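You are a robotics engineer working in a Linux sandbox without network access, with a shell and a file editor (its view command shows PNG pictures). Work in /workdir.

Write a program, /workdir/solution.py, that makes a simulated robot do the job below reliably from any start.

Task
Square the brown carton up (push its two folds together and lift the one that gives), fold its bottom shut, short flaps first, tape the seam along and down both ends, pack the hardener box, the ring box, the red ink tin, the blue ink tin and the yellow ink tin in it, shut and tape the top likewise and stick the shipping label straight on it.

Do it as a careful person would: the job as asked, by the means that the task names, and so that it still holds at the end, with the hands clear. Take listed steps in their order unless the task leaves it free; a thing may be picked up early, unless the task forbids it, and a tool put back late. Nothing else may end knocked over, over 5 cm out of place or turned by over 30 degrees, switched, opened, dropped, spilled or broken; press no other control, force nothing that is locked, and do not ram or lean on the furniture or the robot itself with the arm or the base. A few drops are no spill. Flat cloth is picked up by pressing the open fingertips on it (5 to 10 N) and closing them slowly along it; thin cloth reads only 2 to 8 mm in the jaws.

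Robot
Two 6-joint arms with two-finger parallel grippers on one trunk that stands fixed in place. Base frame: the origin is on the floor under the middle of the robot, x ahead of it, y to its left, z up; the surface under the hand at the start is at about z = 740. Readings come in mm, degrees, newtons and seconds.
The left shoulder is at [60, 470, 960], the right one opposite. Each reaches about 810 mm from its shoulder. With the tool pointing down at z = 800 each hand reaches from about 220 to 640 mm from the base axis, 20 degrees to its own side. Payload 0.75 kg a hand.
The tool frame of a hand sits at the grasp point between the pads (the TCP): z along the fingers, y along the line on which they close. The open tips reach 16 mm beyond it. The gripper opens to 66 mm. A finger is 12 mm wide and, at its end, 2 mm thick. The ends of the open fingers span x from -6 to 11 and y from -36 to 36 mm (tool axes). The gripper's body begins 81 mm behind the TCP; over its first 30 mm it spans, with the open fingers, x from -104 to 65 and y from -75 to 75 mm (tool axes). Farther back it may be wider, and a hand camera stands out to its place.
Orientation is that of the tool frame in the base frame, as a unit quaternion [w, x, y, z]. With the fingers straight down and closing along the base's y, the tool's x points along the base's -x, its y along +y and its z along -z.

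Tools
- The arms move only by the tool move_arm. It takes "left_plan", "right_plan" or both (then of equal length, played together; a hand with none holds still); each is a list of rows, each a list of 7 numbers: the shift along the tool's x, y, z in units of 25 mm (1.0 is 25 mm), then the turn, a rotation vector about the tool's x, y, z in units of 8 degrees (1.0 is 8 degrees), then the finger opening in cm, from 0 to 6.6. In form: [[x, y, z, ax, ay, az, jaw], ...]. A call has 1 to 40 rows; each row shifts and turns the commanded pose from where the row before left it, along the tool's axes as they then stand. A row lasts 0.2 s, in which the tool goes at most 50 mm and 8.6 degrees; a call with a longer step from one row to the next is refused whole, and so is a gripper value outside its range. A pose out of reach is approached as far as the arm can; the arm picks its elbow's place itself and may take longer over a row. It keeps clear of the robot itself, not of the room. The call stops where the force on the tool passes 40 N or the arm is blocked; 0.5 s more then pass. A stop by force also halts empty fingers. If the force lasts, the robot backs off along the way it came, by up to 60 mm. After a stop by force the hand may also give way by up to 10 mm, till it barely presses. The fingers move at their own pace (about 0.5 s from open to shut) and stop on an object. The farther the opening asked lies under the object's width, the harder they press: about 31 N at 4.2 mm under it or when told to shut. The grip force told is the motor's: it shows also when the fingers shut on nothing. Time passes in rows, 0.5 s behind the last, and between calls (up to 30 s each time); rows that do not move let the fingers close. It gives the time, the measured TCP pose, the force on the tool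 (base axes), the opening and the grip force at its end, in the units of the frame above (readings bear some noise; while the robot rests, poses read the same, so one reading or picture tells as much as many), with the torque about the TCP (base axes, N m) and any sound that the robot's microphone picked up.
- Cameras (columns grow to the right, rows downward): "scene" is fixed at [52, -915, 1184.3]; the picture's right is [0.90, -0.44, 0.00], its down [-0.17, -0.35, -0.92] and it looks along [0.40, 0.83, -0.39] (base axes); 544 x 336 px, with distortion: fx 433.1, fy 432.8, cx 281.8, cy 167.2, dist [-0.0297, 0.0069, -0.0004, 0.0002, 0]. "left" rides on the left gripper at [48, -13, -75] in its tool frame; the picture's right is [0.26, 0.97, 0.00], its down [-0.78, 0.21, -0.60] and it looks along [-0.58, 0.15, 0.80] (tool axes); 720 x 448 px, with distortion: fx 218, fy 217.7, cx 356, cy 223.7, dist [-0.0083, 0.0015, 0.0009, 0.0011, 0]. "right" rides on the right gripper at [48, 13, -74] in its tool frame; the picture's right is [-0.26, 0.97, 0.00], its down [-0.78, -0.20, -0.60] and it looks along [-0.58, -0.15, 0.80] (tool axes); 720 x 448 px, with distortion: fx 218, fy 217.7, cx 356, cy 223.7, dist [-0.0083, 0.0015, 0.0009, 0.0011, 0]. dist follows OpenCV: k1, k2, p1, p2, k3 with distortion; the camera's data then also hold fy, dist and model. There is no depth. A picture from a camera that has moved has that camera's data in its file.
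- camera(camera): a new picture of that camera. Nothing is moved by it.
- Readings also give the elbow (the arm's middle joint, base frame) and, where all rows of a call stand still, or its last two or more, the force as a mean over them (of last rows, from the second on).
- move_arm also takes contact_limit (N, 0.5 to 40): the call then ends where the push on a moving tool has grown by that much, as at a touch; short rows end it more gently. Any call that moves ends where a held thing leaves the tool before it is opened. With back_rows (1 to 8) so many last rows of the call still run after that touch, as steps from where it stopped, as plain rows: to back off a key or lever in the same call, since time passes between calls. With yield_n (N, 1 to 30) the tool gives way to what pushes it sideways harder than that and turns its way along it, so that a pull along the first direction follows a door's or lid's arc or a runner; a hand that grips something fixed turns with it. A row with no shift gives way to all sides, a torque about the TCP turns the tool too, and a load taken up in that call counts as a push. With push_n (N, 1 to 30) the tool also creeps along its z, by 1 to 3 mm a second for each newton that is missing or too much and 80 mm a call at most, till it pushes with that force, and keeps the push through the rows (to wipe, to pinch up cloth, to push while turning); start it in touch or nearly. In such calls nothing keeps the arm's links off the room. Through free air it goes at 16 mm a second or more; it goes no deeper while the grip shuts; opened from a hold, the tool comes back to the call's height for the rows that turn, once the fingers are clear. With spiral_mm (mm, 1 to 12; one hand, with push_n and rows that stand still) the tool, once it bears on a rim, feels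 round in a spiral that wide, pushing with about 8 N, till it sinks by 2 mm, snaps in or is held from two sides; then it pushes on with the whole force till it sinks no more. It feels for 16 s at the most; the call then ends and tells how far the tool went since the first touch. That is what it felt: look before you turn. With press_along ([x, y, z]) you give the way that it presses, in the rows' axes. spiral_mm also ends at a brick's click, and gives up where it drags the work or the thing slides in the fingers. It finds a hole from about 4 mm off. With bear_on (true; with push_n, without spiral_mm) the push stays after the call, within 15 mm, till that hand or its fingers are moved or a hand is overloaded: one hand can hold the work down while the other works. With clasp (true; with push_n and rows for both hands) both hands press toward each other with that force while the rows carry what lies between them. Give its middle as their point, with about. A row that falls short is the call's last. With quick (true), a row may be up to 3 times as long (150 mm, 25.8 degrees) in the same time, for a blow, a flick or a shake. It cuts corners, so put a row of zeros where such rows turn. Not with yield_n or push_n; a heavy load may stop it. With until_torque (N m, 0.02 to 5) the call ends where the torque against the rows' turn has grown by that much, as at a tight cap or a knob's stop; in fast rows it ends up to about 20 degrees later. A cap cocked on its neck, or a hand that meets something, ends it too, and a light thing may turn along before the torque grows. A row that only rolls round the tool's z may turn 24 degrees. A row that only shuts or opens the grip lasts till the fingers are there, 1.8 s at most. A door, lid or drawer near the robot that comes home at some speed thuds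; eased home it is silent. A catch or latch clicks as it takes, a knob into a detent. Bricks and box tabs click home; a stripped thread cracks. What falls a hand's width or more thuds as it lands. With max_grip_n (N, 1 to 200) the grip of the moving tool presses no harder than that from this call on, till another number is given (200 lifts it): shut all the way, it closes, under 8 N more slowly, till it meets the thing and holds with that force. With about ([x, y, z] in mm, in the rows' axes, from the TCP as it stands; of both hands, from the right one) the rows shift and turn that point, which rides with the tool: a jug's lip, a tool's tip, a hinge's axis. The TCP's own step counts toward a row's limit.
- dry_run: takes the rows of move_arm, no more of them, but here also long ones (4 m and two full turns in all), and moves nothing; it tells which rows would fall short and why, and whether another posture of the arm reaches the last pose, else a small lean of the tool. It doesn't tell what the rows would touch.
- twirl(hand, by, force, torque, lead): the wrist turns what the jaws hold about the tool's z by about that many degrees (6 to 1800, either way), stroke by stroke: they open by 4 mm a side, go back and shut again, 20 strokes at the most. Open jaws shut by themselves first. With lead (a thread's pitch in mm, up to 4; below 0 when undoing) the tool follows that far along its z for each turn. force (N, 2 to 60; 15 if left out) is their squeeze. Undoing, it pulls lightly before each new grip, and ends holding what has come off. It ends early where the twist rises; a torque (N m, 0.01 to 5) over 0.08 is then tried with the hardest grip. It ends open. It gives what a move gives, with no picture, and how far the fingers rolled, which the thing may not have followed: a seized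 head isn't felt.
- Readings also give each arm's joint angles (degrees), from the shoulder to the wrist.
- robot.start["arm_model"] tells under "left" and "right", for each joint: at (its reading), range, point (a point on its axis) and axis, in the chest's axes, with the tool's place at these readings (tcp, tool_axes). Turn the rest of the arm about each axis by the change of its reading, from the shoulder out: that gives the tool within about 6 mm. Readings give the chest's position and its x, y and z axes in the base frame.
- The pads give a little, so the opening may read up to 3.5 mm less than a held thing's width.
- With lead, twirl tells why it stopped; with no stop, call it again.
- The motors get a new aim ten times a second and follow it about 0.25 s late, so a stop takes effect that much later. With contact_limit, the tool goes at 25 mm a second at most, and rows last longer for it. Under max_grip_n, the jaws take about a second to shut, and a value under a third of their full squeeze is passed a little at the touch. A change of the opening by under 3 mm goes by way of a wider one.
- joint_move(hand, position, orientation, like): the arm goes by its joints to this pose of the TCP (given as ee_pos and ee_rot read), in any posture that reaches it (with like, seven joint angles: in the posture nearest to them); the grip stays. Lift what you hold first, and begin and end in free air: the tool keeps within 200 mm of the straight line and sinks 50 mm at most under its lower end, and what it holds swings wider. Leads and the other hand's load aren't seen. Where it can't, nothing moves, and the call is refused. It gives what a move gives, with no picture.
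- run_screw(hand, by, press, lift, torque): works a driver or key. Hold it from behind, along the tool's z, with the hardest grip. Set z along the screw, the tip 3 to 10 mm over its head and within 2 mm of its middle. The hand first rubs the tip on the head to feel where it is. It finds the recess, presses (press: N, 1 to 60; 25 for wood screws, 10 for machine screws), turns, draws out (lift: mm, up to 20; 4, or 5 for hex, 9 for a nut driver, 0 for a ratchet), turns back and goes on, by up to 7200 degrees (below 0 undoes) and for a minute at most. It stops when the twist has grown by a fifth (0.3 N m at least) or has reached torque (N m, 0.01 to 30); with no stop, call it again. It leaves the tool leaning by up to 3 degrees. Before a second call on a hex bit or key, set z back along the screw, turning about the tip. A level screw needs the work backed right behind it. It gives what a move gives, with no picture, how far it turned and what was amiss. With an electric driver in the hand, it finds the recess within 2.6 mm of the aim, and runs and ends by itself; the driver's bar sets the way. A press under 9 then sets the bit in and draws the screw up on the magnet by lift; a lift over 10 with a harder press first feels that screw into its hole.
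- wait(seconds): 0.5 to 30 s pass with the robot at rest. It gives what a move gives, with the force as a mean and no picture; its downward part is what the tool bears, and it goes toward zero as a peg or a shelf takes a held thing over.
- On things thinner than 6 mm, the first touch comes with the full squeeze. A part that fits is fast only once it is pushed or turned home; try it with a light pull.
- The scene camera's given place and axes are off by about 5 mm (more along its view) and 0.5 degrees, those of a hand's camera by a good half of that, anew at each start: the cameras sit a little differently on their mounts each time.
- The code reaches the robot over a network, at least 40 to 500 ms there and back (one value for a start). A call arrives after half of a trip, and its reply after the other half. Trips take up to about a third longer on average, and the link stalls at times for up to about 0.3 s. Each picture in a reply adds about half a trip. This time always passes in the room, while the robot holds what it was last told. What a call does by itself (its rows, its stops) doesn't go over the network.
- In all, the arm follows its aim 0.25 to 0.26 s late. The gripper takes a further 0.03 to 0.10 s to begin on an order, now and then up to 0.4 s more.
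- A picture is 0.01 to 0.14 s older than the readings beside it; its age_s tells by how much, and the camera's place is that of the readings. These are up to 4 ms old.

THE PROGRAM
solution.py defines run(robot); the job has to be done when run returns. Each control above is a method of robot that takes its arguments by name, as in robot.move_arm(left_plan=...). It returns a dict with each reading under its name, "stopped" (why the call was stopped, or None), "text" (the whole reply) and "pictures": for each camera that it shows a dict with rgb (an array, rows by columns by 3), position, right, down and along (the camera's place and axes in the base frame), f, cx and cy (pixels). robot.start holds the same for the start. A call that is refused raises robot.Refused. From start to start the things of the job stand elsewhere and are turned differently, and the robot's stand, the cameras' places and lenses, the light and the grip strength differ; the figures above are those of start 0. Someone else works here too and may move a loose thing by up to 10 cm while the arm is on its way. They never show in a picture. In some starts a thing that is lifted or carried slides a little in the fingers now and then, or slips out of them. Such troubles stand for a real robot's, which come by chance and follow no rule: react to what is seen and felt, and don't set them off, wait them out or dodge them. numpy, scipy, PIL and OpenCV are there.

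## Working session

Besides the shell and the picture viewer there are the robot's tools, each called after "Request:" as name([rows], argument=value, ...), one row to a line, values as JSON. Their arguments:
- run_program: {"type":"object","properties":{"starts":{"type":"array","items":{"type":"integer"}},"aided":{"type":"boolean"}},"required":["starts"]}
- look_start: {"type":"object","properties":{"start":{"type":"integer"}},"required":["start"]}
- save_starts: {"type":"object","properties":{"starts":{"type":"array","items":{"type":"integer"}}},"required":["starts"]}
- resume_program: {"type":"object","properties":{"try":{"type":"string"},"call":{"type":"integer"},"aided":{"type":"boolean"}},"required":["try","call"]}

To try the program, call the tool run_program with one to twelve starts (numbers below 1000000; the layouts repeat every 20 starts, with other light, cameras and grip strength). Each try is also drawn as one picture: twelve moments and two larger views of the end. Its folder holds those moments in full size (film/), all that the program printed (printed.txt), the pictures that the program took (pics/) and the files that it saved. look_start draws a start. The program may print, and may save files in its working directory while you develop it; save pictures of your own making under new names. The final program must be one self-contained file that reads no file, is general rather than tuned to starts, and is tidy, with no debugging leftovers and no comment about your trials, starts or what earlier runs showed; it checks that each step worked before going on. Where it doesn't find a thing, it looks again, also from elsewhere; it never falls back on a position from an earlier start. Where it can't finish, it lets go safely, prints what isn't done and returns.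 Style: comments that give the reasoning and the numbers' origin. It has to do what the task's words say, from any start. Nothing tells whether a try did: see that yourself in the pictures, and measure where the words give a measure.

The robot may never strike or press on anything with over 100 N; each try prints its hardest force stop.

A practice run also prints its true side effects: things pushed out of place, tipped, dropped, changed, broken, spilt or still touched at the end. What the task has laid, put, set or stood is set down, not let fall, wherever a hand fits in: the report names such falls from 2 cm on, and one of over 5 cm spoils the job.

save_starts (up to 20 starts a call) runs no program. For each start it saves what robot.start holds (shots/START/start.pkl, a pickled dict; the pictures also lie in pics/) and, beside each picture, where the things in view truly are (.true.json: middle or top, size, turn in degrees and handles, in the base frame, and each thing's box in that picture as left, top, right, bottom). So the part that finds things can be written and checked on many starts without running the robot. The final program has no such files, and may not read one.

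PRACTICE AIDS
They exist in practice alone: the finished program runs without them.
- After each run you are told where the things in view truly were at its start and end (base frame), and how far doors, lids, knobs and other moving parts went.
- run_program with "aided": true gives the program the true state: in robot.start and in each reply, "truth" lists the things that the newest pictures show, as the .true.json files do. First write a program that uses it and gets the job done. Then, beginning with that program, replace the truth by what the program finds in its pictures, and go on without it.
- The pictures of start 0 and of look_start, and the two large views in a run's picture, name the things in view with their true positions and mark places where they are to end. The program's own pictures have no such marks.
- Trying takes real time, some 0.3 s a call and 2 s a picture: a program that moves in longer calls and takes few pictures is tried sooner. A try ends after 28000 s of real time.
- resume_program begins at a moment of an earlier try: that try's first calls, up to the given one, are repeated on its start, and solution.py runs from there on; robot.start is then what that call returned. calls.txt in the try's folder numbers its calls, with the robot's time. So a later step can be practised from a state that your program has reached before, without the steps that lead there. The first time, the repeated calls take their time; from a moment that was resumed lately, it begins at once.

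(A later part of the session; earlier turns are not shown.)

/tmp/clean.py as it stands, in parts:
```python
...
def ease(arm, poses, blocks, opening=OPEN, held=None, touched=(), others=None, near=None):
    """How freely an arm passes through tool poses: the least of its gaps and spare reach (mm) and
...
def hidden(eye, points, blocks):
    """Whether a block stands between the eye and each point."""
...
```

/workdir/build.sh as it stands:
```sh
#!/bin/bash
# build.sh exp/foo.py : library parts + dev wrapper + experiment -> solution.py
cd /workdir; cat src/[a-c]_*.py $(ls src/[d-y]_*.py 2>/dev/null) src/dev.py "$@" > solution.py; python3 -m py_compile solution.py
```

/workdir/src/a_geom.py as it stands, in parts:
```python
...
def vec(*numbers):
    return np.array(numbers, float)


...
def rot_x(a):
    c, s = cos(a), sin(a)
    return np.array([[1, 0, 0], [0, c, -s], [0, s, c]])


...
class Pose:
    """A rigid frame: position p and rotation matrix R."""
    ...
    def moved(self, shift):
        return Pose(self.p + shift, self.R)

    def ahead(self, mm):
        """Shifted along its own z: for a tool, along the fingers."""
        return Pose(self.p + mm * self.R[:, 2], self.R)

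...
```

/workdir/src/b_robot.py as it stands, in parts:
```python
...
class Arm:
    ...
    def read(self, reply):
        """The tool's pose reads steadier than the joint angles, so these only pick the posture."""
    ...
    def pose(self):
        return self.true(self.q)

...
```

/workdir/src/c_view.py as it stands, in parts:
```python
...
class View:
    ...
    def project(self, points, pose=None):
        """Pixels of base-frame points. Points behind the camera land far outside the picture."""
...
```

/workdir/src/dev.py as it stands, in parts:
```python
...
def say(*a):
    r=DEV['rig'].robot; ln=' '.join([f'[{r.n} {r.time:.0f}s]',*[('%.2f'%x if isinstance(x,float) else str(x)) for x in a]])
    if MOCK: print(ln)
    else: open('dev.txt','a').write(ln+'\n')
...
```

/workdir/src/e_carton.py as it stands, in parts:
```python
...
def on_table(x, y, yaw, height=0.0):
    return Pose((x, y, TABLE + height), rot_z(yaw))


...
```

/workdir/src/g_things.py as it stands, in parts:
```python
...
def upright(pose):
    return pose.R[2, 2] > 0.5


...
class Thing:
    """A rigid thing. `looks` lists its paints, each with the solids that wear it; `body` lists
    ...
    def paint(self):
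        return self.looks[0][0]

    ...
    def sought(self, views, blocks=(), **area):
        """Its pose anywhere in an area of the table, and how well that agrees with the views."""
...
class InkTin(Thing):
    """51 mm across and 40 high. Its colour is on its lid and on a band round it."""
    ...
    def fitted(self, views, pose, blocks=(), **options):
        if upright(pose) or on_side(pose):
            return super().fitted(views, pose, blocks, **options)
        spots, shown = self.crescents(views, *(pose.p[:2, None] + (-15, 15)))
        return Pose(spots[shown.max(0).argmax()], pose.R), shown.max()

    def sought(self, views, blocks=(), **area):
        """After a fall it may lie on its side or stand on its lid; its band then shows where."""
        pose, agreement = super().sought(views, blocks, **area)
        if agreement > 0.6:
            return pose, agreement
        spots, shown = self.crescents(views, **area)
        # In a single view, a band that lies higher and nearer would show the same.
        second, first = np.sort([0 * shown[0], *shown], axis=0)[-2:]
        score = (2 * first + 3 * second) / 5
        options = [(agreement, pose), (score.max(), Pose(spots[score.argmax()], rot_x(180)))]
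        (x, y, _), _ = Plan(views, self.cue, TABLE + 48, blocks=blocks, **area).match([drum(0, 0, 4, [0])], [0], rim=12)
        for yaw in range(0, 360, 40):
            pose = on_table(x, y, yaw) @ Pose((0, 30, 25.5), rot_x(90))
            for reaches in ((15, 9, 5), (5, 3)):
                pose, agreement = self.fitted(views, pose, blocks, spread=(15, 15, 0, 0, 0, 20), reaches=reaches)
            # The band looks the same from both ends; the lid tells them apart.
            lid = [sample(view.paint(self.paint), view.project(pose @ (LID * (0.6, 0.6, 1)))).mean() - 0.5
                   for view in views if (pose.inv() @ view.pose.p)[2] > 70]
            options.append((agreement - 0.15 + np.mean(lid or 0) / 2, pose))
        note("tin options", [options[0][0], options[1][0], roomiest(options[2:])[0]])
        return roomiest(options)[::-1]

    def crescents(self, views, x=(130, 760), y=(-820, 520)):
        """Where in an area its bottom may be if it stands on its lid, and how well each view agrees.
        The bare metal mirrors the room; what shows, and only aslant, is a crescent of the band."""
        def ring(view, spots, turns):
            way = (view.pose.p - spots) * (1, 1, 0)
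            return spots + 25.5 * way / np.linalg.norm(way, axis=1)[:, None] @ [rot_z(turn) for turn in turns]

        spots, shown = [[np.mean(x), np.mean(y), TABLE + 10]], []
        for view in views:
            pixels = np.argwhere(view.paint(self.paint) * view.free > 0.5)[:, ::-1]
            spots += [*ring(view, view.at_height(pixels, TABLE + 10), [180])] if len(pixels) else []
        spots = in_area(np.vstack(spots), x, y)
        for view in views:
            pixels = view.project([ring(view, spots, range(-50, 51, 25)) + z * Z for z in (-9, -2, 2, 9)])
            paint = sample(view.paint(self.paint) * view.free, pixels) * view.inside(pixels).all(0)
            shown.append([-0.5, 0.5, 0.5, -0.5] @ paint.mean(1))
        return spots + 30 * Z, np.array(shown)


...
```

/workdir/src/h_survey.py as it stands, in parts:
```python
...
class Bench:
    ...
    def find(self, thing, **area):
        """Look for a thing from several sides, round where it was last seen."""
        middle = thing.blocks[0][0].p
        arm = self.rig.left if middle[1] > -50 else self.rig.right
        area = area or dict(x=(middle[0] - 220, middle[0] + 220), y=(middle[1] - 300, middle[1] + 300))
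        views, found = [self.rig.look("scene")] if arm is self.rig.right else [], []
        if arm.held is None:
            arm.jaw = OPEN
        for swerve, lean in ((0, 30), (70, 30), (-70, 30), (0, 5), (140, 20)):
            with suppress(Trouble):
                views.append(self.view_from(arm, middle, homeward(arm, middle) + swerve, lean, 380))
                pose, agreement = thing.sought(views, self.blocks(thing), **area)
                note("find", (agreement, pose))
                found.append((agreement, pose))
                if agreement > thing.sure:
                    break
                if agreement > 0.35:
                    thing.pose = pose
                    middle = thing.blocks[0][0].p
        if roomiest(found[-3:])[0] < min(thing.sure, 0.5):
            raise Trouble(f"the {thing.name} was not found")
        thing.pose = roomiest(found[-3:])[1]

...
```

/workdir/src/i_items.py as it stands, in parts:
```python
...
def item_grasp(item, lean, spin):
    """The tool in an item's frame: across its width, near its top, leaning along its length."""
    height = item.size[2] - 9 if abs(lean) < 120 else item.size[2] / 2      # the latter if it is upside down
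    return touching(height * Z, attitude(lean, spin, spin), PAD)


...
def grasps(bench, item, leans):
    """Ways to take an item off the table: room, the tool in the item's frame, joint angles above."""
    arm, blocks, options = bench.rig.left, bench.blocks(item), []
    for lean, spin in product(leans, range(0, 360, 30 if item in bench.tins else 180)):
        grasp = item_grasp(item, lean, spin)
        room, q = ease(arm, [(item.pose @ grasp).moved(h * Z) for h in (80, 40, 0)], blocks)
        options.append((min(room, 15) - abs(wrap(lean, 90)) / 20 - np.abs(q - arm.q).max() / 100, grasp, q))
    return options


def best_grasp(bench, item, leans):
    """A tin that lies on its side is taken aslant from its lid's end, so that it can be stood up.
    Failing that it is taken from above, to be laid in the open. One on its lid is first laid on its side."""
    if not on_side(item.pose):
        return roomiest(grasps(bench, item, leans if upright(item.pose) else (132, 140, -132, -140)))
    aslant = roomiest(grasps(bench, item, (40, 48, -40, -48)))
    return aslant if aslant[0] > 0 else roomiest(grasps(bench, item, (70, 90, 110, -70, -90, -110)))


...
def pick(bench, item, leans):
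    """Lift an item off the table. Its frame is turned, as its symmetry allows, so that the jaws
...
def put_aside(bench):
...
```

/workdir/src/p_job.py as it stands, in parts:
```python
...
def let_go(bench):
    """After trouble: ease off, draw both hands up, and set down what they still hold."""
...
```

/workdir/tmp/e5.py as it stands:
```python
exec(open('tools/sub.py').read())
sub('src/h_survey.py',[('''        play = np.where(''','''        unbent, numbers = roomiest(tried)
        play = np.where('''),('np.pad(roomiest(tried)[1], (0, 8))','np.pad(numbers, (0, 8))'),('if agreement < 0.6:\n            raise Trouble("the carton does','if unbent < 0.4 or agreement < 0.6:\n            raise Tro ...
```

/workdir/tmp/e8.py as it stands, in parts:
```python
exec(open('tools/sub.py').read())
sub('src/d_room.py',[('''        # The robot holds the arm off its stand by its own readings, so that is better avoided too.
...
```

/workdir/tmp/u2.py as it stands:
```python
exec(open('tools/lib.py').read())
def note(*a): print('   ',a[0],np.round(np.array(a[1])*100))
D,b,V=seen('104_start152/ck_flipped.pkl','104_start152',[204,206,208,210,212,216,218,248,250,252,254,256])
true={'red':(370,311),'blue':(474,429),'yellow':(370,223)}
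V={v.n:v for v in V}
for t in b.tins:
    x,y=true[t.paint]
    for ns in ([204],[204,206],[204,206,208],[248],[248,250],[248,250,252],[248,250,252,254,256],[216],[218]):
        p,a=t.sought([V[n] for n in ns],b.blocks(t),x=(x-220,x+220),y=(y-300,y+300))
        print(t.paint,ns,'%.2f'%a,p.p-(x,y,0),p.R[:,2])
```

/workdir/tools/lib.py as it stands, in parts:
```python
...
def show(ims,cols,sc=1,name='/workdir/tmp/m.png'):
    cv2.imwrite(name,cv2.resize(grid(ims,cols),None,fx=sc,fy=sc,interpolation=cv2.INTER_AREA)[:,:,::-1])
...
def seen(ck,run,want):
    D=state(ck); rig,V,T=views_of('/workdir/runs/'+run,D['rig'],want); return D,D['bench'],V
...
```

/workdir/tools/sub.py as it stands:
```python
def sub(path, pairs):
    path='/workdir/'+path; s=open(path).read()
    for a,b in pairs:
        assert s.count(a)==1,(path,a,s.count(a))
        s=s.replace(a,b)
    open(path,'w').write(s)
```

```bash
cd /workdir && ls runs/091_start63/ck_* runs/092_start64/ck_* runs/095_start64/ck_* runs/100_start119/ck_s* 2>&1 | head -20; grep -n "find" runs/092_start64/dev.txt runs/095_start64/dev.txt runs/091_start63/dev.txt | head -40; cat > tmp/u3.py <<'EOF'
exec(open('tools/lib.py').read())
import re
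# false on-lid scores for upright tins in pairs/triples of survey views
out=[]
for p in sorted(glob.glob('runs/10[01]*/ck_survey.pkl'))[::3]:
    run=p.split('/')[1]; D,b,V=seen(run+'/ck_survey.pkl',run,list(range(26)))
    L=[v for v in V if v.camera=='left']
    for t in b.tins:
        r=[]
        for S in (V,L[:3],L[3:6],L[5:]):
            spots,shown=t.crescents(S,y=(-250,560)); second,first=np.sort([0*shown[0],*shown],axis=0)[-2:]
            a=Thing.sought(t,S,y=(-250,560))[1]
            r.append((int(a*100),int(first.max()*100),int(second.max()*100)))
        print(run,t.paint,r)
EOF
time python3 tmp/u3.py
```

```text
ls: cannot access 'runs/092_start64/ck_*': No such file or directory
runs/091_start63/ck_clear.pkl
runs/095_start64/ck_long2.pkl
runs/095_start64/ck_packed.pkl
runs/095_start64/ck_short2.pkl
runs/100_start119/ck_short.pkl
runs/100_start119/ck_short2.pkl
runs/100_start119/ck_square.pkl
runs/100_start119/ck_stood.pkl
runs/100_start119/ck_survey.pkl
runs/092_start64/dev.txt:31:[373 632s]  . find 0.52 P[407. 205. 766.]z[0.42, -0.91, 0.0]y25
runs/092_start64/dev.txt:53:[397 716s]  . find 0.47 P[413. 203. 766.]z[0.55, -0.83, 0.0]y34
runs/092_start64/dev.txt:80:[431 800s]  . find 0.25 P[427. 204. 766.]z[0.0, -1.0, 0.0]y0
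runs/092_start64/dev.txt:82:[433 805s]  . find 0.65 P[428. 204. 766.]z[0.19, -0.98, 0.0]y11
runs/095_start64/dev.txt:2:[374 633s]  . find 0.65 P[407. 206. 766.]z[0.38, -0.92, 0.0]y22
runs/091_start63/dev.txt:4:[39 83s]  . find 1.04 P[372. 129. 766.]z[-1.0, 0.01, 0.0]y-91
100_start106 red [(88, 97, 63), (96, 97, 16), (100, 96, 0), (92, 29, 0)]
100_start106 blue [(77, 95, 49), (78, 95, 17), (100, 13, 5), (100, 51, 5)]
100_start106 yellow [(93, 96, 48), (95, 96, 19), (91, 55, 14), (100, 55, 8)]
100_start113 red [(89, 97, 41), (80, 97, 19), (79, 95, 0), (100, 35, 0)]
100_start113 blue [(74, 80, 41), (77, 44, 5), (83, 12, 0), (76, 71, 24)]
100_start113 yellow [(70, 98, 19), (63, 98, 14), (100, 20, 0), (100, 20, 4)]
100_start117 red [(86, 99, 39), (100, 86, 15), (100, 99, 0), (100, 70, 2)]
100_start117 blue [(82, 87, 42), (100, 50, 6), (100, 26, 1), (86, 60, 19)]
100_start117 yellow [(82, 92, 32), (97, 78, 24), (76, 38, 0), (84, 38, 14)]
100_start120 red [(78, 97, 56), (70, 89, 14), (100, 97, 0), (97, 30, 0)]
100_start120 blue [(81, 83, 42), (100, 73, 8), (100, 28, 10), (97, 52, 16)]
100_start120 yellow [(86, 98, 39), (87, 98, 19), (100, 12, 0), (95, 48, 2)]
101_start103 red [(86, 89, 60), (95, 61, 13), (100, 89, 0), (100, 58, 0)]
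101_start103 blue [(76, 88, 46), (85, 88, 18), (80, 51, 17), (72, 31, 5)]
101_start103 yellow [(74, 84, 43), (84, 72, 21), (85, 35, 0), (62, 35, 9)]
101_start108 red [(85, 99, 44), (87, 97, 18), (100, 99, 0), (100, 71, 2)]
101_start108 blue [(80, 92, 34), (97, 90, 23), (77, 31, 0), (83, 44, 14)]
101_start108 yellow [(76, 69, 35), (100, 69, 19), (76, 33, 0), (80, 53, 17)]
101_start112 red [(85, 91, 45), (95, 90, 15), (100, 50, 0), (93, 46, 9)]
101_start112 blue [(83, 97, 21), (97, 97, 19), (100, 17, 0), (100, 21, 4)]
101_start112 yellow [(84, 99, 19), (80, 99, 12), (100, 9, 0), (100, 38, 2)]
101_start127 red [(90, 98, 30), (100, 97, 14), (100, 98, 0), (67, 33, 0)]
101_start127 blue [(85, 98, 19), (94, 98, 14), (81, 31, 0), (70, 54, 12)]
101_start127 yellow [(74, 78, 27), (89, 21, 8), (100, 15, 0), (100, 74, 10)]
real	0m22.821s
user	0m22.825s
sys	0m0.324s
```

```bash
cd /workdir && python3 - <<'EOF'
exec(open('tools/sub.py').read())
sub('src/g_things.py',[('''        # In a single view, a band that lies higher and nearer would show the same.
        second, first = np.sort([0 * shown[0], *shown], axis=0)[-2:]
        score = (2 * first + 3 * second) / 5
''','''        # One view only tells where to look again: a band that lies higher and nearer would show the same.
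        second, first = np.sort([0 * shown[0], *shown], axis=0)[-2:]
        score = np.minimum(3 * first, 0.36) + np.maximum(second - 0.1, 0) / 2
'''),('''        for view in views:
            pixels = view.project([ring(view, spots, range(-50, 51, 25)) + z * Z for z in (-9, -2, 2, 9)])''',
'''        for view in views:      # colour on the band, 10 mm up, speaks for a spot; under and over it, against
            pixels = view.project([ring(view, spots, range(-50, 51, 25)) + z * Z for z in (-9, -2, 2, 9, 25)])'''),
('[-0.5, 0.5, 0.5, -0.5] @','[-0.5, 0.5, 0.5, -0.5, -1] @')])
EOF
python3 tmp/u2.py | grep -v options; python3 tmp/u3.py | head -12; cat > tmp/u4.py <<'EOF'
exec(open('tools/lib.py').read())
def note(*a): print('   ',a[0],np.round(np.array(a[1])*100))
for ck,run,nss,(x,y) in (('091_start63/ck_clear.pkl','091_start63',[[39]],(372,129)),('095_start64/ck_packed.pkl','092_start64',[[373],[397],[431],[431,433]],(410,205)),('100_start119/ck_survey.pkl','100_start119',[[39]],(424,167))):
    for ns in nss:
        D,b,V=seen(ck,run,ns)
        for t in b.tins:
            p,a=t.sought(V,[],x=(x-220,x+220),y=(y-300,y+300))
            print(run,t.paint,ns,'%.2f'%a,p.p-(x,y,0),p.R[:,2])
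EOF
python3 tmp/u4.py; python3 - <<'EOF'
exec(open('/workdir/tools/lib.py').read())
t=InkTin('red')
for lean in (132,-132):
    g=Pose((0,0,40),rot_x(180))@item_grasp(t,lean,0); print(lean,g@vec(48,-13,-75))
EOF
```

```text
red [204] 0.36 [ -4.  -3. 780.] [ 0. -0. -1.]
red [204, 206] 0.41 [ -2.1  -1.3 780. ] [ 0. -0. -1.]
red [204, 206, 208] 0.53 [ -1.9  -0.2 780. ] [ 0. -0. -1.]
red [248] 0.36 [ -4.    1.5 780. ] [ 0. -0. -1.]
red [248, 250] 0.53 [ -3.6   0.2 780. ] [ 0. -0. -1.]
red [248, 250, 252] 0.53 [ -3.6   0.2 780. ] [ 0. -0. -1.]
red [248, 250, 252, 254, 256] 0.53 [ -3.6   0.2 780. ] [ 0. -0. -1.]
red [216] 0.00 [-25.  90. 740.] [0. 0. 1.]
red [218] 0.36 [  0.   0. 780.] [ 0. -0. -1.]
blue [204] 0.36 [  0.   0. 780.] [ 0. -0. -1.]
blue [204, 206] 0.36 [  0.   0. 780.] [ 0. -0. -1.]
blue [204, 206, 208] 0.36 [  0.   0. 780.] [ 0. -0. -1.]
blue [248] 0.36 [  0.   0. 780.] [ 0. -0. -1.]
blue [248, 250] 0.36 [  0.   0. 780.] [ 0. -0. -1.]
blue [248, 250, 252] 0.36 [  0.   0. 780.] [ 0. -0. -1.]
blue [248, 250, 252, 254, 256] 0.74 [ -3.2   1.6 780. ] [ 0. -0. -1.]
blue [216] 0.36 [ -5.5  -3.4 780. ] [ 0. -0. -1.]
blue [218] 0.00 [-76. -15. 740.] [0. 0. 1.]
yellow [204] 0.36 [  0.   0. 780.] [ 0. -0. -1.]
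yellow [204, 206] 0.36 [  0.   0. 780.] [ 0. -0. -1.]
yellow [204, 206, 208] 0.44 [ -1.8  -0.9 780. ] [ 0. -0. -1.]
yellow [248] 0.36 [ -3.4  -1.9 780. ] [ 0. -0. -1.]
yellow [248, 250] 0.48 [ -2.5  -0.3 780. ] [ 0. -0. -1.]
yellow [248, 250, 252] 0.55 [ -3.7   1.  780. ] [ 0. -0. -1.]
yellow [248, 250, 252, 254, 256] 0.55 [ -3.7   1.  780. ] [ 0. -0. -1.]
yellow [216] 0.25 [ 29.1  -3.5 780. ] [ 0. -0. -1.]
yellow [218] 0.36 [  0.   0. 780.] [ 0. -0. -1.]
100_start106 red [(88, 78, 33), (96, 47, 12), (100, 49, 0), (92, 29, 0)]
100_start106 blue [(77, 38, 35), (78, 35, 17), (100, 12, 5), (100, 19, 1)]
100_start106 yellow [(93, 41, 34), (95, 27, 0), (91, 33, 14), (100, 18, 0)]
100_start113 red [(89, 52, 24), (80, 39, 13), (79, 47, 0), (100, 19, 0)]
100_start113 blue [(74, 50, 25), (77, 25, 0), (83, 12, 0), (76, 28, 9)]
100_start113 yellow [(70, 43, 19), (63, 26, 2), (100, 17, 0), (100, 17, 0)]
100_start117 red [(86, 53, 28), (100, 43, 11), (100, 52, 0), (100, 23, 0)]
100_start117 blue [(82, 37, 22), (100, 23, 1), (100, 17, 1), (86, 21, 11)]
100_start117 yellow [(82, 41, 23), (97, 29, 7), (76, 38, 0), (84, 38, 0)]
100_start120 red [(78, 59, 38), (70, 45, 12), (100, 52, 0), (97, 19, 0)]
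100_start120 blue [(81, 43, 34), (100, 43, 3), (100, 28, 10), (97, 20, 5)]
100_start120 yellow [(86, 65, 31), (87, 65, 6), (100, 12, 0), (95, 20, 0)]
091_start63 red [39] 0.92 [ -40.  -168.4  740. ] [0. 0. 1.]
    tin options [ 46.  36. 104.]
091_start63 blue [39] 1.04 [  0.    0.1 765.5] [-1.  0.  0.]
091_start63 yellow [39] 1.00 [ 23.4 -36.2 740. ] [0. 0. 1.]
    tin options [29. 36. 52.]
092_start64 red [373] 0.52 [ -2.8   1.2 765.5] [ 0.4 -0.9  0. ]
    tin options [  0.  36. -15.]
092_start64 blue [373] 0.36 [ 127.9 -151.3  780. ] [ 0. -0. -1.]
092_start64 yellow [373] 1.00 [ 85.8  27.7 740. ] [0. 0. 1.]
    tin options [33. 36. 52.]
092_start64 red [397] 0.52 [  2.1  -2.1 765.5] [ 0.6 -0.8  0. ]
092_start64 blue [397] 1.00 [-104.   136.6  740. ] [0. 0. 1.]
092_start64 yellow [397] 1.00 [ 83.3  26.8 740. ] [0. 0. 1.]
    tin options [ 0. 36. 25.]
092_start64 red [431] 0.36 [ 31.6 -76.1 780. ] [ 0. -0. -1.]
092_start64 blue [431] 1.00 [-103.7  136.5  740. ] [0. 0. 1.]
092_start64 yellow [431] 1.00 [ 86.7  26.7 740. ] [0. 0. 1.]
    tin options [33. 36. 65.]
092_start64 red [431, 433] 0.65 [ 17.4  -1.1 765.5] [ 0.2 -1.   0. ]
092_start64 blue [431, 433] 0.81 [-102.8  137.3  740. ] [0. 0. 1.]
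092_start64 yellow [431, 433] 1.00 [ 86.8  27.1 740. ] [0. 0. 1.]
    tin options [ 0. 36. 42.]
100_start119 red [39] 0.42 [  5.   -2.7 765.5] [0.9 0.5 0. ]
    tin options [ 0. 27. 23.]
100_start119 blue [39] 0.27 [-107.9  -74.2  780. ] [ 0. -0. -1.]
    tin options [  0.   7. -15.]
100_start119 yellow [39] 0.07 [  74.5 -200.4  780. ] [ 0. -0. -1.]
132 [ 30.9 -13.  109.7]
-132 [-92.5 -13.   41.4]
```

```bash
cd /workdir && python3 - <<'EOF'
exec(open('tools/sub.py').read())
sub('src/g_things.py',[('np.minimum(3 * first, 0.36) +','0.38 * np.tanh(3 * first) +'),
('self.crescents(views, *(','self.crescents(views, blocks, *('),('self.crescents(views, **area)','self.crescents(views, blocks, **area)'),
('def crescents(self, views, x=','def crescents(self, views, blocks, x='),
('@ paint.mean(1))','@ paint.mean(1) * ~hidden(view.pose.p, spots, blocks))')])
sub('src/i_items.py',[('(132, 140, -132, -140)','(-132, -140)'),
('''Failing that it is taken from above, to be laid in the open. One on its lid is first laid on its side."""''',
'''Failing that it is taken from above, to be laid in the open. One on its lid is taken with the camera
    low, which then sees its band, and is first laid on its side."""''')])
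sub('src/h_survey.py',[('(0, 5), (140, 20)):','(0, 5), (140, 20), (100, 50), (-100, 50)):')])
EOF
python3 tmp/u2.py | grep -v options; python3 tmp/u4.py | grep -v "0. 0. 1"
cat > exp/ud2.py <<'EOF'
RESUME='104_start152/ck_flipped.pkl'

def main(bench):
    for tin in bench.tins:
        say('SET', tin.name, tin.pose.p)
        tin.pose = on_table(*(tin.pose.p[:2] + (30, -50)), 0)
        try:
            bench.find(tin)
            for k in range(4):
                say('NOW', tin.name, tin.pose.p, tin.pose.R[:, 2])
                if upright(tin.pose): break
                pick(bench, tin, (0, 15)); put_aside(bench)
            bench.find(tin); say('END', tin.name, tin.pose.p, tin.pose.R[:, 2]); print(tin.name, upright(tin.pose), k)
        except Trouble as t:
            say('TROUBLE', str(t)); print(t); let_go(bench)
EOF
./build.sh exp/ud2.py; sed -n 95,178p src/n_pack.py
```

```text
red [204] 0.21 [ -2.7   1.2 780. ] [ 0. -0. -1.]
red [204, 206] 0.38 [ -2.6   0.9 780. ] [ 0. -0. -1.]
red [204, 206, 208] 0.52 [ -3.3  -0.2 780. ] [ 0. -0. -1.]
red [248] 0.33 [ -3.6   0.2 780. ] [ 0. -0. -1.]
red [248, 250] 0.54 [ -3.6   0.2 780. ] [ 0. -0. -1.]
red [248, 250, 252] 0.54 [ -3.6   0.2 780. ] [ 0. -0. -1.]
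red [248, 250, 252, 254, 256] 0.54 [ -3.6   0.2 780. ] [ 0. -0. -1.]
red [216] 0.00 [-25.  90. 740.] [0. 0. 1.]
red [218] 0.38 [ -1.5   0.7 780. ] [ 0. -0. -1.]
blue [204] 0.37 [ -3.5   1.6 780. ] [ 0. -0. -1.]
blue [204, 206] 0.37 [ -3.5   1.6 780. ] [ 0. -0. -1.]
blue [204, 206, 208] 0.37 [ -3.5   1.6 780. ] [ 0. -0. -1.]
blue [248] 0.38 [ -3.6   0.6 780. ] [ 0. -0. -1.]
blue [248, 250] 0.38 [ -3.6   0.6 780. ] [ 0. -0. -1.]
blue [248, 250, 252] 0.38 [ -3.6   0.6 780. ] [ 0. -0. -1.]
blue [248, 250, 252, 254, 256] 0.75 [ -3.2   1.6 780. ] [ 0. -0. -1.]
blue [216] 0.37 [ -3.2   0.  780. ] [ 0. -0. -1.]
blue [218] 0.00 [-76. -15. 740.] [0. 0. 1.]
yellow [204] 0.19 [  0.   0. 780.] [ 0. -0. -1.]
yellow [204, 206] 0.19 [  0.   0. 780.] [ 0. -0. -1.]
yellow [204, 206, 208] 0.42 [ -1.9  -2.7 780. ] [ 0. -0. -1.]
yellow [248] 0.31 [ -3.4  -1.9 780. ] [ 0. -0. -1.]
yellow [248, 250] 0.45 [ -2.5  -0.3 780. ] [ 0. -0. -1.]
yellow [248, 250, 252] 0.53 [ -3.7   1.  780. ] [ 0. -0. -1.]
yellow [248, 250, 252, 254, 256] 0.53 [ -3.7   1.  780. ] [ 0. -0. -1.]
yellow [216] 0.09 [ 29.1  -3.5 780. ] [ 0. -0. -1.]
yellow [218] 0.38 [ -0.9  -1.8 780. ] [ 0. -0. -1.]
    tin options [ 46.  31. 104.]
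091_start63 blue [39] 1.04 [  0.    0.1 765.5] [-1.  0.  0.]
    tin options [29. 29. 52.]
092_start64 red [373] 0.52 [ -2.8   1.2 765.5] [ 0.4 -0.9  0. ]
    tin options [  0.  14. -15.]
092_start64 blue [373] 0.14 [ 127.9 -151.3  780. ] [ 0. -0. -1.]
    tin options [33. 30. 52.]
092_start64 red [397] 0.52 [  2.1  -2.1 765.5] [ 0.6 -0.8  0. ]
    tin options [ 0. 18. 25.]
092_start64 red [431] 0.25 [ 17.4  -0.6 765.5] [-0. -1.  0.]
    tin options [33. 18. 65.]
092_start64 red [431, 433] 0.65 [ 17.4  -1.1 765.5] [ 0.2 -1.   0. ]
    tin options [ 0. 29. 42.]
100_start119 red [39] 0.42 [  5.   -2.7 765.5] [0.9 0.5 0. ]
    tin options [ 0. 10. 23.]
100_start119 blue [39] 0.23 [-99.5 -41.7 765.5] [-0.9  0.4  0. ]
    tin options [  0.   3. -15.]
100_start119 yellow [39] 0.03 [  74.5 -200.4  780. ] [ 0. -0. -1.]
    """Turn the carton over on to its taped bottom."""
    if not bench.carton.on_its_bottom:
        bench.carton = Carton(bench.carton.pose @ Pose(R=rot_y(180)), lower=(90,) * 4)
    carton, places = bench.carton, packing_places(bench)
    for _ in range(4):
        plans, (start, tilt) = [], tilt_of(bench.carton, Y)
        for (room, place), tilt in product(places, (180, -180) if abs(tilt) > 170 else [tilt]):
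            plan = turn_plan(bench, turning(bench, carton, start, tilt, Y, place), FLANK_OF,
                             range(-60, 61, 15), [(-33, 33), (-20, 33), (-33, 20), (-10, 25), (20, 33)])
            plans.append((min(room, plan[0]) + (room + plan[0]) / 10, *plan[1:]))
        if turn_over(bench, Y, *best(plans, "turn the carton upright", -9)):
            return
    raise Trouble("the carton could not be turned upright")


def flare(bench):
    for _ in range(3):
        if max(bench.carton.upper[2:]) > -16:
            bend_long_flaps(bench, FLARE)


def pack_item(bench, item, slot):
    """Once packed, its pose is kept in the carton's frame. If it does not go in, it is put aside."""
    rig, arm = bench.rig, bench.rig.left
    options = ways_in(bench, bench.carton, item, slot)
    pick(bench, item, {round(lean_of(option[1])) for option in options if option[0] > roomiest(options)[0] - 3})
    for _ in range(3):
        grasp = bench.item_grasp
        room, *way = roomiest(ways_in(bench, bench.carton, item, slot, [grasp]))
        note("way in", (room, lean_of(grasp), way and way[1].yaw))
        if room < -4:
            break
        _, pose, q = way
        travel(rig, bench.blocks(), left=q - arm.error(q))
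        if lost(bench):
            return
        views = [rig.look(camera) for camera in rig.mounts]
        sight_held(bench, views[0])
        slid = max(np.linalg.norm(bench.item_grasp.p - grasp.p), abs(lean_of(bench.item_grasp) - lean_of(grasp)))
        if bench.carton_stayed(views) and slid < 6:
            frame = bench.carton.pose
            if set_down(bench, frame @ pose, frame.R @ sidestep(bench, item, pose)):
                item.pose = pose
                bench.packed.append(item)
                return
    put_aside(bench)


def look_inside(bench):
    """From above, the left hand sees best where the carton and its contents are."""
    rig, middle = bench.rig, bench.carton.pose.p
    rig.left.jaw = OPEN
    above = bench.view_from(rig.left, middle, homeward(rig.left, middle), 8, 350)
    carton = bench.sight_standing((0.5, 0.5, 8, 8), [above, rig.look("right")])
    for item in bench.packed:
        blocks = [block(carton.pose @ other.pose, *extents)
                  for other in bench.packed if other is not item for extents in other.body]
        pose, agreement = item.fitted([above], carton.pose @ item.pose, [*blocks, *carton.rim], reaches=(9, 5, 3))
        note(item.name, (agreement, carton.pose.inv() @ pose.p))
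        if agreement > 0.5:
            item.pose = carton.pose.inv() @ pose


def watch_carton(bench):
    """The right hand watches from where it is out of the left one's way."""
    rig = bench.rig
    rig.right.jaw = OPEN
    watch = bench.viewpoint(rig.right, bench.carton.pose.p, -100, 45, 450, balls_of(rig.left))
    travel(rig, bench.blocks(), right=watch)
    look_inside(bench)


def pack(bench):
    watch_carton(bench)
    if unpacked(bench) and packing_room(bench, bench.carton) < 0:
        move_carton(bench, *best(packing_places(bench), "pack the carton", -4))
        watch_carton(bench)
    for item, slot in unpacked(bench):
        for _ in range(4):
            if item not in bench.packed:
                pack_item(bench, item, slot)
                look_inside(bench)
        if item not in bench.packed:
            raise Trouble(f"the {item.name} could not be packed")
```

Request:
resume_program(try="104_start152", call=202)

```text
start 152: the program ran to its end; ended at 699 s after 186 calls; force stops 0; side effects: none; picture: runs/105_start152/film.png
truly, at the start (base frame, mm): hardener box middle [488.0, 245.0, 756.0], turned 80.0 degrees; brown carton inside top [435.0, -120.0, 823.0], turned -90.0 degrees; ring box middle [475.0, 65.0, 752.0], turned -86.0 degrees; ink tin middle [372.0, 55.0, 760.0], turned -2.0 degrees; ink tin middle [378.0, 140.0, 760.0], turned -2.0 degrees; ink tin middle [370.0, 224.0, 760.0], turned -2.0 degrees; shipping label middle [620.0, 110.0, 815.0], turned -90.0 degrees; brown carton left bottom flap middle [393.0, -90.0, 748.0], turned to 0.0 degrees (shut 90.0, open 0.0); brown carton front bottom flap middle [389.0, -120.0, 742.0], turned to 0.0 degrees (shut 90.0, open 0.0); brown carton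 left wall middle [480.0, -90.0, 748.0], turned to 2.0 degrees (shut 90.0, open 0.0); brown carton back bottom flap middle [389.0, -280.0, 751.0], turned to 0.0 degrees (shut 90.0, open 0.0); brown carton right bottom flap middle [393.0, -310.0, 745.0], turned to -0.0 degrees (shut 90.0, open 0.0); brown carton back wall middle [480.0, -280.0, 751.0], turned to 178.0 degrees (shut 90.0, open 0.0); brown carton left top flap middle [567.0, -90.0, 748.0], turned to 0.0 degrees (shut 90.0, open 0.0); brown carton right wall middle [480.0, -310.0, 745.0], turned to 2.0 degrees (shut 90.0, open 0.0); brown carton front top flap middle [571.0, -120.0, 742.0], turned to 0.0 degrees (shut 90.0, open 0.0)
truly, at the end (base frame, mm): brown carton middle [480.0, -120.0, 742.0], turned -90.0 degrees; hardener box middle [488.0, 245.0, 756.0], turned 80.0 degrees; brown carton inside top [435.0, -120.0, 823.0], turned -90.0 degrees; ring box middle [369.0, 415.0, 752.0], turned -87.0 degrees; ink tin middle [370.0, 311.0, 760.0], turned 157.0 degrees; ink tin middle [474.0, 429.0, 760.0], turned -96.0 degrees; ink tin middle [370.0, 223.0, 760.0], turned -171.0 degrees; shipping label middle [620.0, 110.0, 815.0], turned -90.0 degrees; red tape gun middle [509.0, -526.0, 769.0], turned 10.0 degrees; brown carton right bottom flap middle [393.0, -310.0, 745.0], turned to -0.0 degrees (shut 90.0, open 0.0); brown carton left bottom flap middle [393.0, -90.0, 748.0], turned to 0.0 degrees (shut 90.0, open 0.0); brown carton back bottom flap middle [389.0, -280.0, 751.0], turned to 0.0 degrees (shut 90.0, open 0.0); brown carton right wall middle [480.0, -310.0, 745.0], turned to 2.0 degrees (shut 90.0, open 0.0); brown carton front bottom flap middle [389.0, -120.0, 742.0], turned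 to 0.0 degrees (shut 90.0, open 0.0); brown carton back wall middle [480.0, -280.0, 751.0], turned to 178.0 degrees (shut 90.0, open 0.0); brown carton left wall middle [480.0, -90.0, 748.0], turned to 2.0 degrees (shut 90.0, open 0.0)
truly, parts that move: brown carton left bottom flap turns from 90 (shut) to 0 (open) degrees: 0 at the start, 0 to 0 on the way, 0 at the end; brown carton front bottom flap turns from 90 (shut) to 0 (open) degrees: 0 at the start, 0 to 0 on the way, 0 at the end; brown carton left wall turns from 90 (shut) to 0 (open) degrees: 2 at the start, 2 to 2 on the way, 2 at the end; brown carton back bottom flap turns from 90 (shut) to 0 (open) degrees: 0 at the start, 0 to 0 on the way, 0 at the end; brown carton right bottom flap turns from 90 (shut) to 0 (open) degrees: -0 at the start, -0 to -0 on the way, -0 at the end; brown carton back wall turns from 90 (shut) to 0 (open) degrees: 178 at the start, 178 to 178 on the way, 178 at the end; brown carton left top flap turns from 90 (shut) to 0 (open) degrees: 0 at the start, 0 to 0 on the way, 0 at the end; brown carton right wall turns from 90 (shut) to 0 (open) degrees: 2 at the start, 2 to 2 on the way, 2 at the end
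the red ink tin could not be picked up
the blue ink tin could not be picked up
the yellow ink tin could not be picked up
```

```bash
cd /workdir && grep -v "\. look" runs/105_start152/dev.txt | head -90
```

```text
[202 311s] SET red ink tin [370. 310. 780.]
[204 316s]  . tin options 0.00 0.15 -0.15
[204 316s]  . find 0.15 P[367. 286. 780.]z[0.0, -0.0, -1.0]y0
[206 321s]  . tin options 0.00 0.38 -0.15
[206 321s]  . find 0.38 P[367. 310. 780.]z[0.0, -0.0, -1.0]y0
[208 325s]  . tin options 0.00 0.58 -0.15
[208 325s]  . find 0.58 P[367. 311. 780.]z[0.0, -0.0, -1.0]y0
[208 325s] NOW red ink tin [367.3 310.8 780. ] [ 0. -0. -1.]
[208 325s]  . take red ink tin 12.78
[210 328s]  . red ink tin 0.00 [0. 0. 0.]
[212 333s]  . tin options 0.00 0.33 -0.01
[212 333s]  . find 0.33 P[368. 310. 780.]z[0.0, -0.0, -1.0]y0
[214 338s]  . tin options 0.00 0.39 -0.15
[214 338s]  . find 0.39 P[367. 312. 780.]z[0.0, -0.0, -1.0]y0
[216 342s]  . tin options 0.00 0.51 -0.15
[216 342s]  . find 0.51 P[368. 310. 780.]z[0.0, -0.0, -1.0]y0
[216 342s]  . take red ink tin 12.78
[218 345s]  . red ink tin 0.00 [0. 0. 0.]
[220 350s]  . tin options 0.00 0.28 0.02
[220 350s]  . find 0.28 P[368. 310. 780.]z[0.0, -0.0, -1.0]y0
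[222 355s]  . tin options 0.00 0.37 -0.15
[222 355s]  . find 0.37 P[367. 311. 780.]z[0.0, -0.0, -1.0]y0
[224 359s]  . tin options 0.00 0.49 -0.15
[224 359s]  . find 0.49 P[368. 310. 780.]z[0.0, -0.0, -1.0]y0
[224 359s]  . take red ink tin 12.78
[226 362s]  . red ink tin 0.00 [0. 0. 0.]
[228 366s]  . tin options 0.00 0.32 0.06
[228 366s]  . find 0.32 P[367. 310. 780.]z[0.0, -0.0, -1.0]y0
[230 371s]  . tin options 0.00 0.42 -0.15
[230 371s]  . find 0.42 P[367. 312. 780.]z[0.0, -0.0, -1.0]y0
[230 371s]  . take red ink tin 12.30
[232 376s]  . red ink tin 0.00 [0. 0. 0.]
[234 380s]  . tin options 0.00 0.33 0.06
[234 380s]  . find 0.33 P[367. 312. 780.]z[0.0, -0.0, -1.0]y0
[236 385s]  . tin options 0.00 0.40 -0.15
[236 385s]  . find 0.40 P[367. 313. 780.]z[0.0, -0.0, -1.0]y0
[238 389s]  . tin options 0.00 0.53 -0.15
[238 389s]  . find 0.53 P[368. 311. 780.]z[0.0, -0.0, -1.0]y0
[238 389s]  . take red ink tin 12.78
[240 392s]  . red ink tin 0.00 [0. 0. 0.]
[242 397s]  . tin options 0.00 0.35 0.06
[242 397s]  . find 0.35 P[368. 311. 780.]z[0.0, -0.0, -1.0]y0
[244 402s]  . tin options 0.00 0.39 -0.15
[244 402s]  . find 0.39 P[367. 312. 780.]z[0.0, -0.0, -1.0]y0
[246 406s]  . tin options 0.00 0.57 -0.15
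[246 406s]  . find 0.57 P[367. 311. 780.]z[0.0, -0.0, -1.0]y0
[246 406s]  . take red ink tin 12.78
[248 409s]  . red ink tin 0.00 [0. 0. 0.]
[250 413s]  . tin options 0.00 0.33 0.06
[250 413s]  . find 0.33 P[367. 311. 780.]z[0.0, -0.0, -1.0]y0
[252 418s]  . tin options 0.00 0.38 -0.15
[252 418s]  . find 0.38 P[367. 312. 780.]z[0.0, -0.0, -1.0]y0
[254 422s]  . tin options 0.00 0.53 -0.15
[254 422s]  . find 0.53 P[367. 311. 780.]z[0.0, -0.0, -1.0]y0
[254 422s]  . take red ink tin 12.78
[256 426s]  . red ink tin 0.00 [0. 0. 0.]
[258 430s]  . tin options 0.00 0.33 -0.01
[258 430s]  . find 0.33 P[367. 311. 780.]z[0.0, -0.0, -1.0]y0
[260 435s]  . tin options 0.00 0.40 -0.15
[260 435s]  . find 0.40 P[368. 311. 780.]z[0.0, -0.0, -1.0]y0
[260 435s] TROUBLE the red ink tin could not be picked up
[262 438s] SET blue ink tin [475. 430. 780.]
[264 443s]  . tin options 0.00 0.37 -0.15
[264 443s]  . find 0.37 P[471. 429. 780.]z[0.0, -0.0, -1.0]y0
[266 448s]  . tin options 0.00 0.41 -0.15
[266 448s]  . find 0.41 P[471. 431. 780.]z[0.0, -0.0, -1.0]y0
[266 448s] NOW blue ink tin [470.7 430.8 780. ] [ 0. -0. -1.]
[266 448s]  . take blue ink tin 12.34
[268 452s]  . blue ink tin 0.16 [0. 0. 0.]
[270 457s]  . tin options 0.00 0.37 -0.15
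[270 457s]  . find 0.37 P[471. 431. 780.]z[0.0, -0.0, -1.0]y0
[272 462s]  . tin options 0.00 0.41 -0.15
[272 462s]  . find 0.41 P[471. 430. 780.]z[0.0, -0.0, -1.0]y0
[272 462s]  . take blue ink tin 12.34
[274 466s]  . blue ink tin 0.00 [0. 0. 0.]
[276 471s]  . tin options 0.00 0.37 -0.15
[276 471s]  . find 0.37 P[470. 431. 780.]z[0.0, -0.0, -1.0]y0
[278 476s]  . tin options 0.00 0.42 -0.15
[278 476s]  . find 0.42 P[471. 430. 780.]z[0.0, -0.0, -1.0]y0
[278 476s]  . take blue ink tin 12.34
[280 480s]  . blue ink tin 0.20 [0. 0. 0.]
[282 485s]  . tin options 0.00 0.37 -0.15
[282 485s]  . find 0.37 P[470. 430. 780.]z[0.0, -0.0, -1.0]y0
[284 490s]  . tin options 0.00 0.43 -0.15
[284 490s]  . find 0.43 P[470. 430. 780.]z[0.0, -0.0, -1.0]y0
[284 490s]  . take blue ink tin 12.34
[286 494s]  . blue ink tin 0.21 [-0.5 -1.   0. ]
[288 499s]  . tin options 0.00 0.37 -0.15
[288 499s]  . find 0.37 P[471. 432. 780.]z[0.0, -0.0, -1.0]y0
[290 504s]  . tin options 0.00 0.41 -0.15
```

```bash
cd /workdir && cat > tmp/u5.py <<'EOF'
exec(open('tools/lib.py').read())
import re
txt=open('runs/105_start152/dev.txt').read()
ns=[210,232,268,274]+[int(m) for m in re.findall(r'\[(\d+) \d+s\]  \. yellow ink',txt)][:2]
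D,b,V=seen('104_start152/ck_flipped.pkl','105_start152',ns)
ims=[]
for v,c in zip(V,['red','red','blue','blue','yellow','yellow']):
    im=v.rgb.copy(); im[v.free<.5]//=2
    ims.append(im[60:400,180:540])
for v,c in zip(V,['red','red','blue','blue','yellow','yellow']):
    ims.append(np.uint8(255*v.paint(c))[60:400,180:540])
show(ims,6,0.85)
EOF
python3 tmp/u5.py
```

```text
(no output)
```

View /workdir/tmp/m.png

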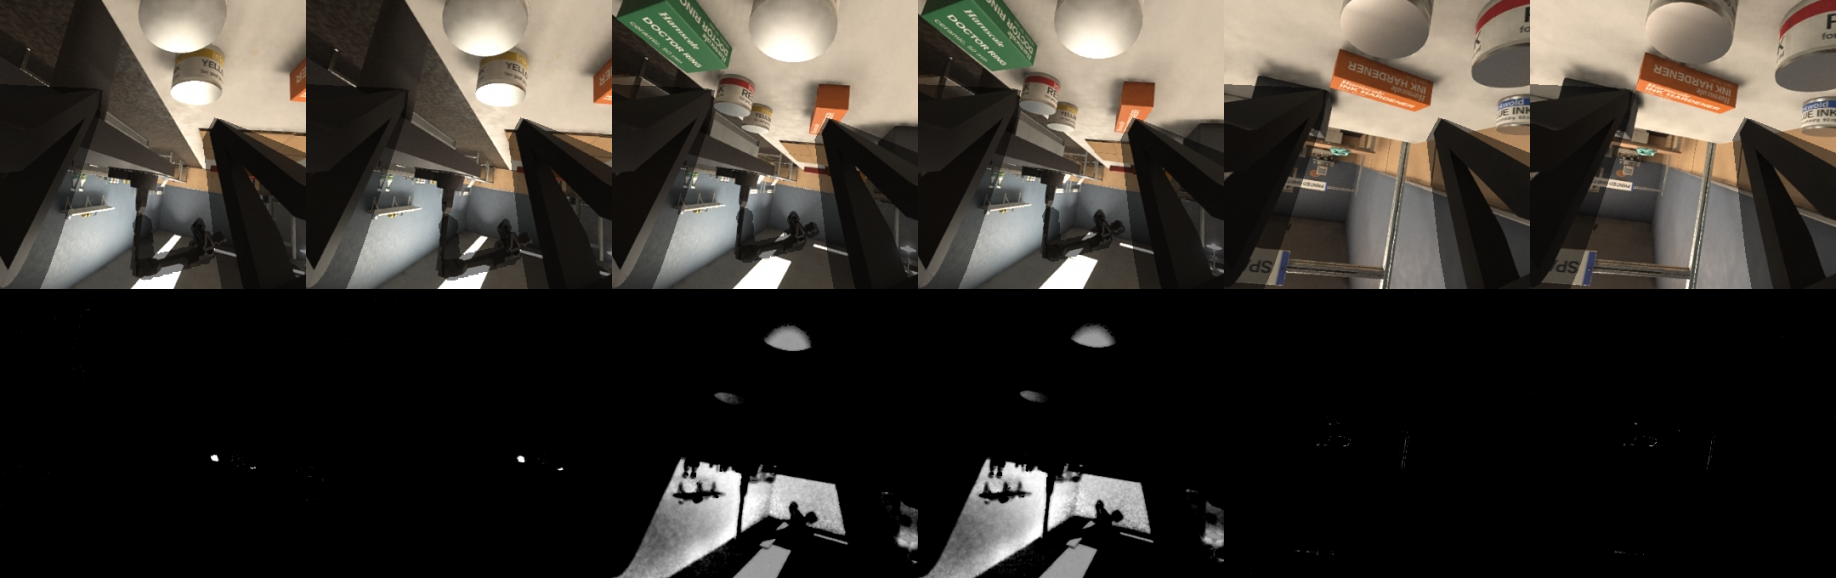

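```bash
cd /workdir && python3 - <<'EOF'
exec(open('tools/sub.py').read())
sub('src/i_items.py',[('''        room, q = ease(arm, [(item.pose @ grasp).moved(h * Z) for h in (80, 40, 0)], blocks)
        options.append((min(room, 15) - abs(wrap''','''        down = item.pose @ grasp
        over = down.moved(80 * Z) if abs(lean) < 120 else down.ahead(-100)      # the camera must see its colour
        room, q = ease(arm, [over, down.moved(40 * Z), down], blocks)
        options.append((min(room, 15) - abs(wrap''')])
EOF
./build.sh exp/ud2.py
```

```text
(no output)
```

Request:
resume_program(try="104_start152", call=202)

```text
start 152: the program ran to its end; ended at 424 s after 64 calls; force stops 0; side effects: sp ink blue on the floor; sp ink red was dropped, not set down; sp ink blue was dropped, not set down; sp ink yellow was dropped, not set down; ink tin was let fall 16 cm into its place; ink tin was let fall 95 cm into its place; picture: runs/106_start152/film.png
truly, at the start (base frame, mm): hardener box middle [488.0, 245.0, 756.0], turned 80.0 degrees; brown carton inside top [435.0, -120.0, 823.0], turned -90.0 degrees; ring box middle [475.0, 65.0, 752.0], turned -86.0 degrees; ink tin middle [372.0, 55.0, 760.0], turned -2.0 degrees; ink tin middle [378.0, 140.0, 760.0], turned -2.0 degrees; ink tin middle [370.0, 224.0, 760.0], turned -2.0 degrees; shipping label middle [620.0, 110.0, 815.0], turned -90.0 degrees; brown carton left bottom flap middle [393.0, -90.0, 748.0], turned to 0.0 degrees (shut 90.0, open 0.0); brown carton front bottom flap middle [389.0, -120.0, 742.0], turned to 0.0 degrees (shut 90.0, open 0.0); brown carton left wall middle [480.0, -90.0, 748.0], turned to 2.0 degrees (shut 90.0, open 0.0); brown carton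 back bottom flap middle [389.0, -280.0, 751.0], turned to 0.0 degrees (shut 90.0, open 0.0); brown carton right bottom flap middle [393.0, -310.0, 745.0], turned to -0.0 degrees (shut 90.0, open 0.0); brown carton back wall middle [480.0, -280.0, 751.0], turned to 178.0 degrees (shut 90.0, open 0.0); brown carton left top flap middle [567.0, -90.0, 748.0], turned to 0.0 degrees (shut 90.0, open 0.0); brown carton right wall middle [480.0, -310.0, 745.0], turned to 2.0 degrees (shut 90.0, open 0.0); brown carton front top flap middle [571.0, -120.0, 742.0], turned to 0.0 degrees (shut 90.0, open 0.0)
truly, at the end (base frame, mm): brown carton middle [480.0, -120.0, 742.0], turned -90.0 degrees; hardener box middle [488.0, 245.0, 756.0], turned 80.0 degrees; brown carton inside top [435.0, -120.0, 823.0], turned -90.0 degrees; ring box middle [369.0, 415.0, 752.0], turned -87.0 degrees; ink tin middle [437.0, 92.0, 760.0], turned -24.0 degrees; ink tin middle [298.0, 152.0, 20.0], turned 118.0 degrees; ink tin middle [386.0, 225.0, 760.0], turned -161.0 degrees; shipping label middle [620.0, 110.0, 815.0], turned -90.0 degrees; red tape gun middle [509.0, -526.0, 769.0], turned 10.0 degrees; brown carton right bottom flap middle [393.0, -310.0, 745.0], turned to -0.0 degrees (shut 90.0, open 0.0); brown carton left bottom flap middle [393.0, -90.0, 748.0], turned to 0.0 degrees (shut 90.0, open 0.0); brown carton back bottom flap middle [389.0, -280.0, 751.0], turned to 0.0 degrees (shut 90.0, open 0.0); brown carton right wall middle [480.0, -310.0, 745.0], turned to 2.0 degrees (shut 90.0, open 0.0); brown carton front bottom flap middle [389.0, -120.0, 742.0], turned to 0.0 degrees (shut 90.0, open 0.0); brown carton back wall middle [480.0, -280.0, 751.0], turned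 to 178.0 degrees (shut 90.0, open 0.0); brown carton left wall middle [480.0, -90.0, 748.0], turned to 2.0 degrees (shut 90.0, open 0.0)
truly, parts that move: brown carton left bottom flap turns from 90 (shut) to 0 (open) degrees: 0 at the start, 0 to 0 on the way, 0 at the end; brown carton front bottom flap turns from 90 (shut) to 0 (open) degrees: 0 at the start, 0 to 0 on the way, 0 at the end; brown carton left wall turns from 90 (shut) to 0 (open) degrees: 2 at the start, 2 to 2 on the way, 2 at the end; brown carton back bottom flap turns from 90 (shut) to 0 (open) degrees: 0 at the start, 0 to 0 on the way, 0 at the end; brown carton right bottom flap turns from 90 (shut) to 0 (open) degrees: -0 at the start, -0 to -0 on the way, -0 at the end; brown carton back wall turns from 90 (shut) to 0 (open) degrees: 178 at the start, 178 to 178 on the way, 178 at the end; brown carton left top flap turns from 90 (shut) to 0 (open) degrees: 0 at the start, 0 to 0 on the way, 0 at the end; brown carton right wall turns from 90 (shut) to 0 (open) degrees: 2 at the start, 2 to 2 on the way, 2 at the end
there is no room to put the red ink tin aside
there is no room to put the blue ink tin aside
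there is no room to put the yellow ink tin aside
Trouble: the yellow ink tin slipped out of the hand.
```

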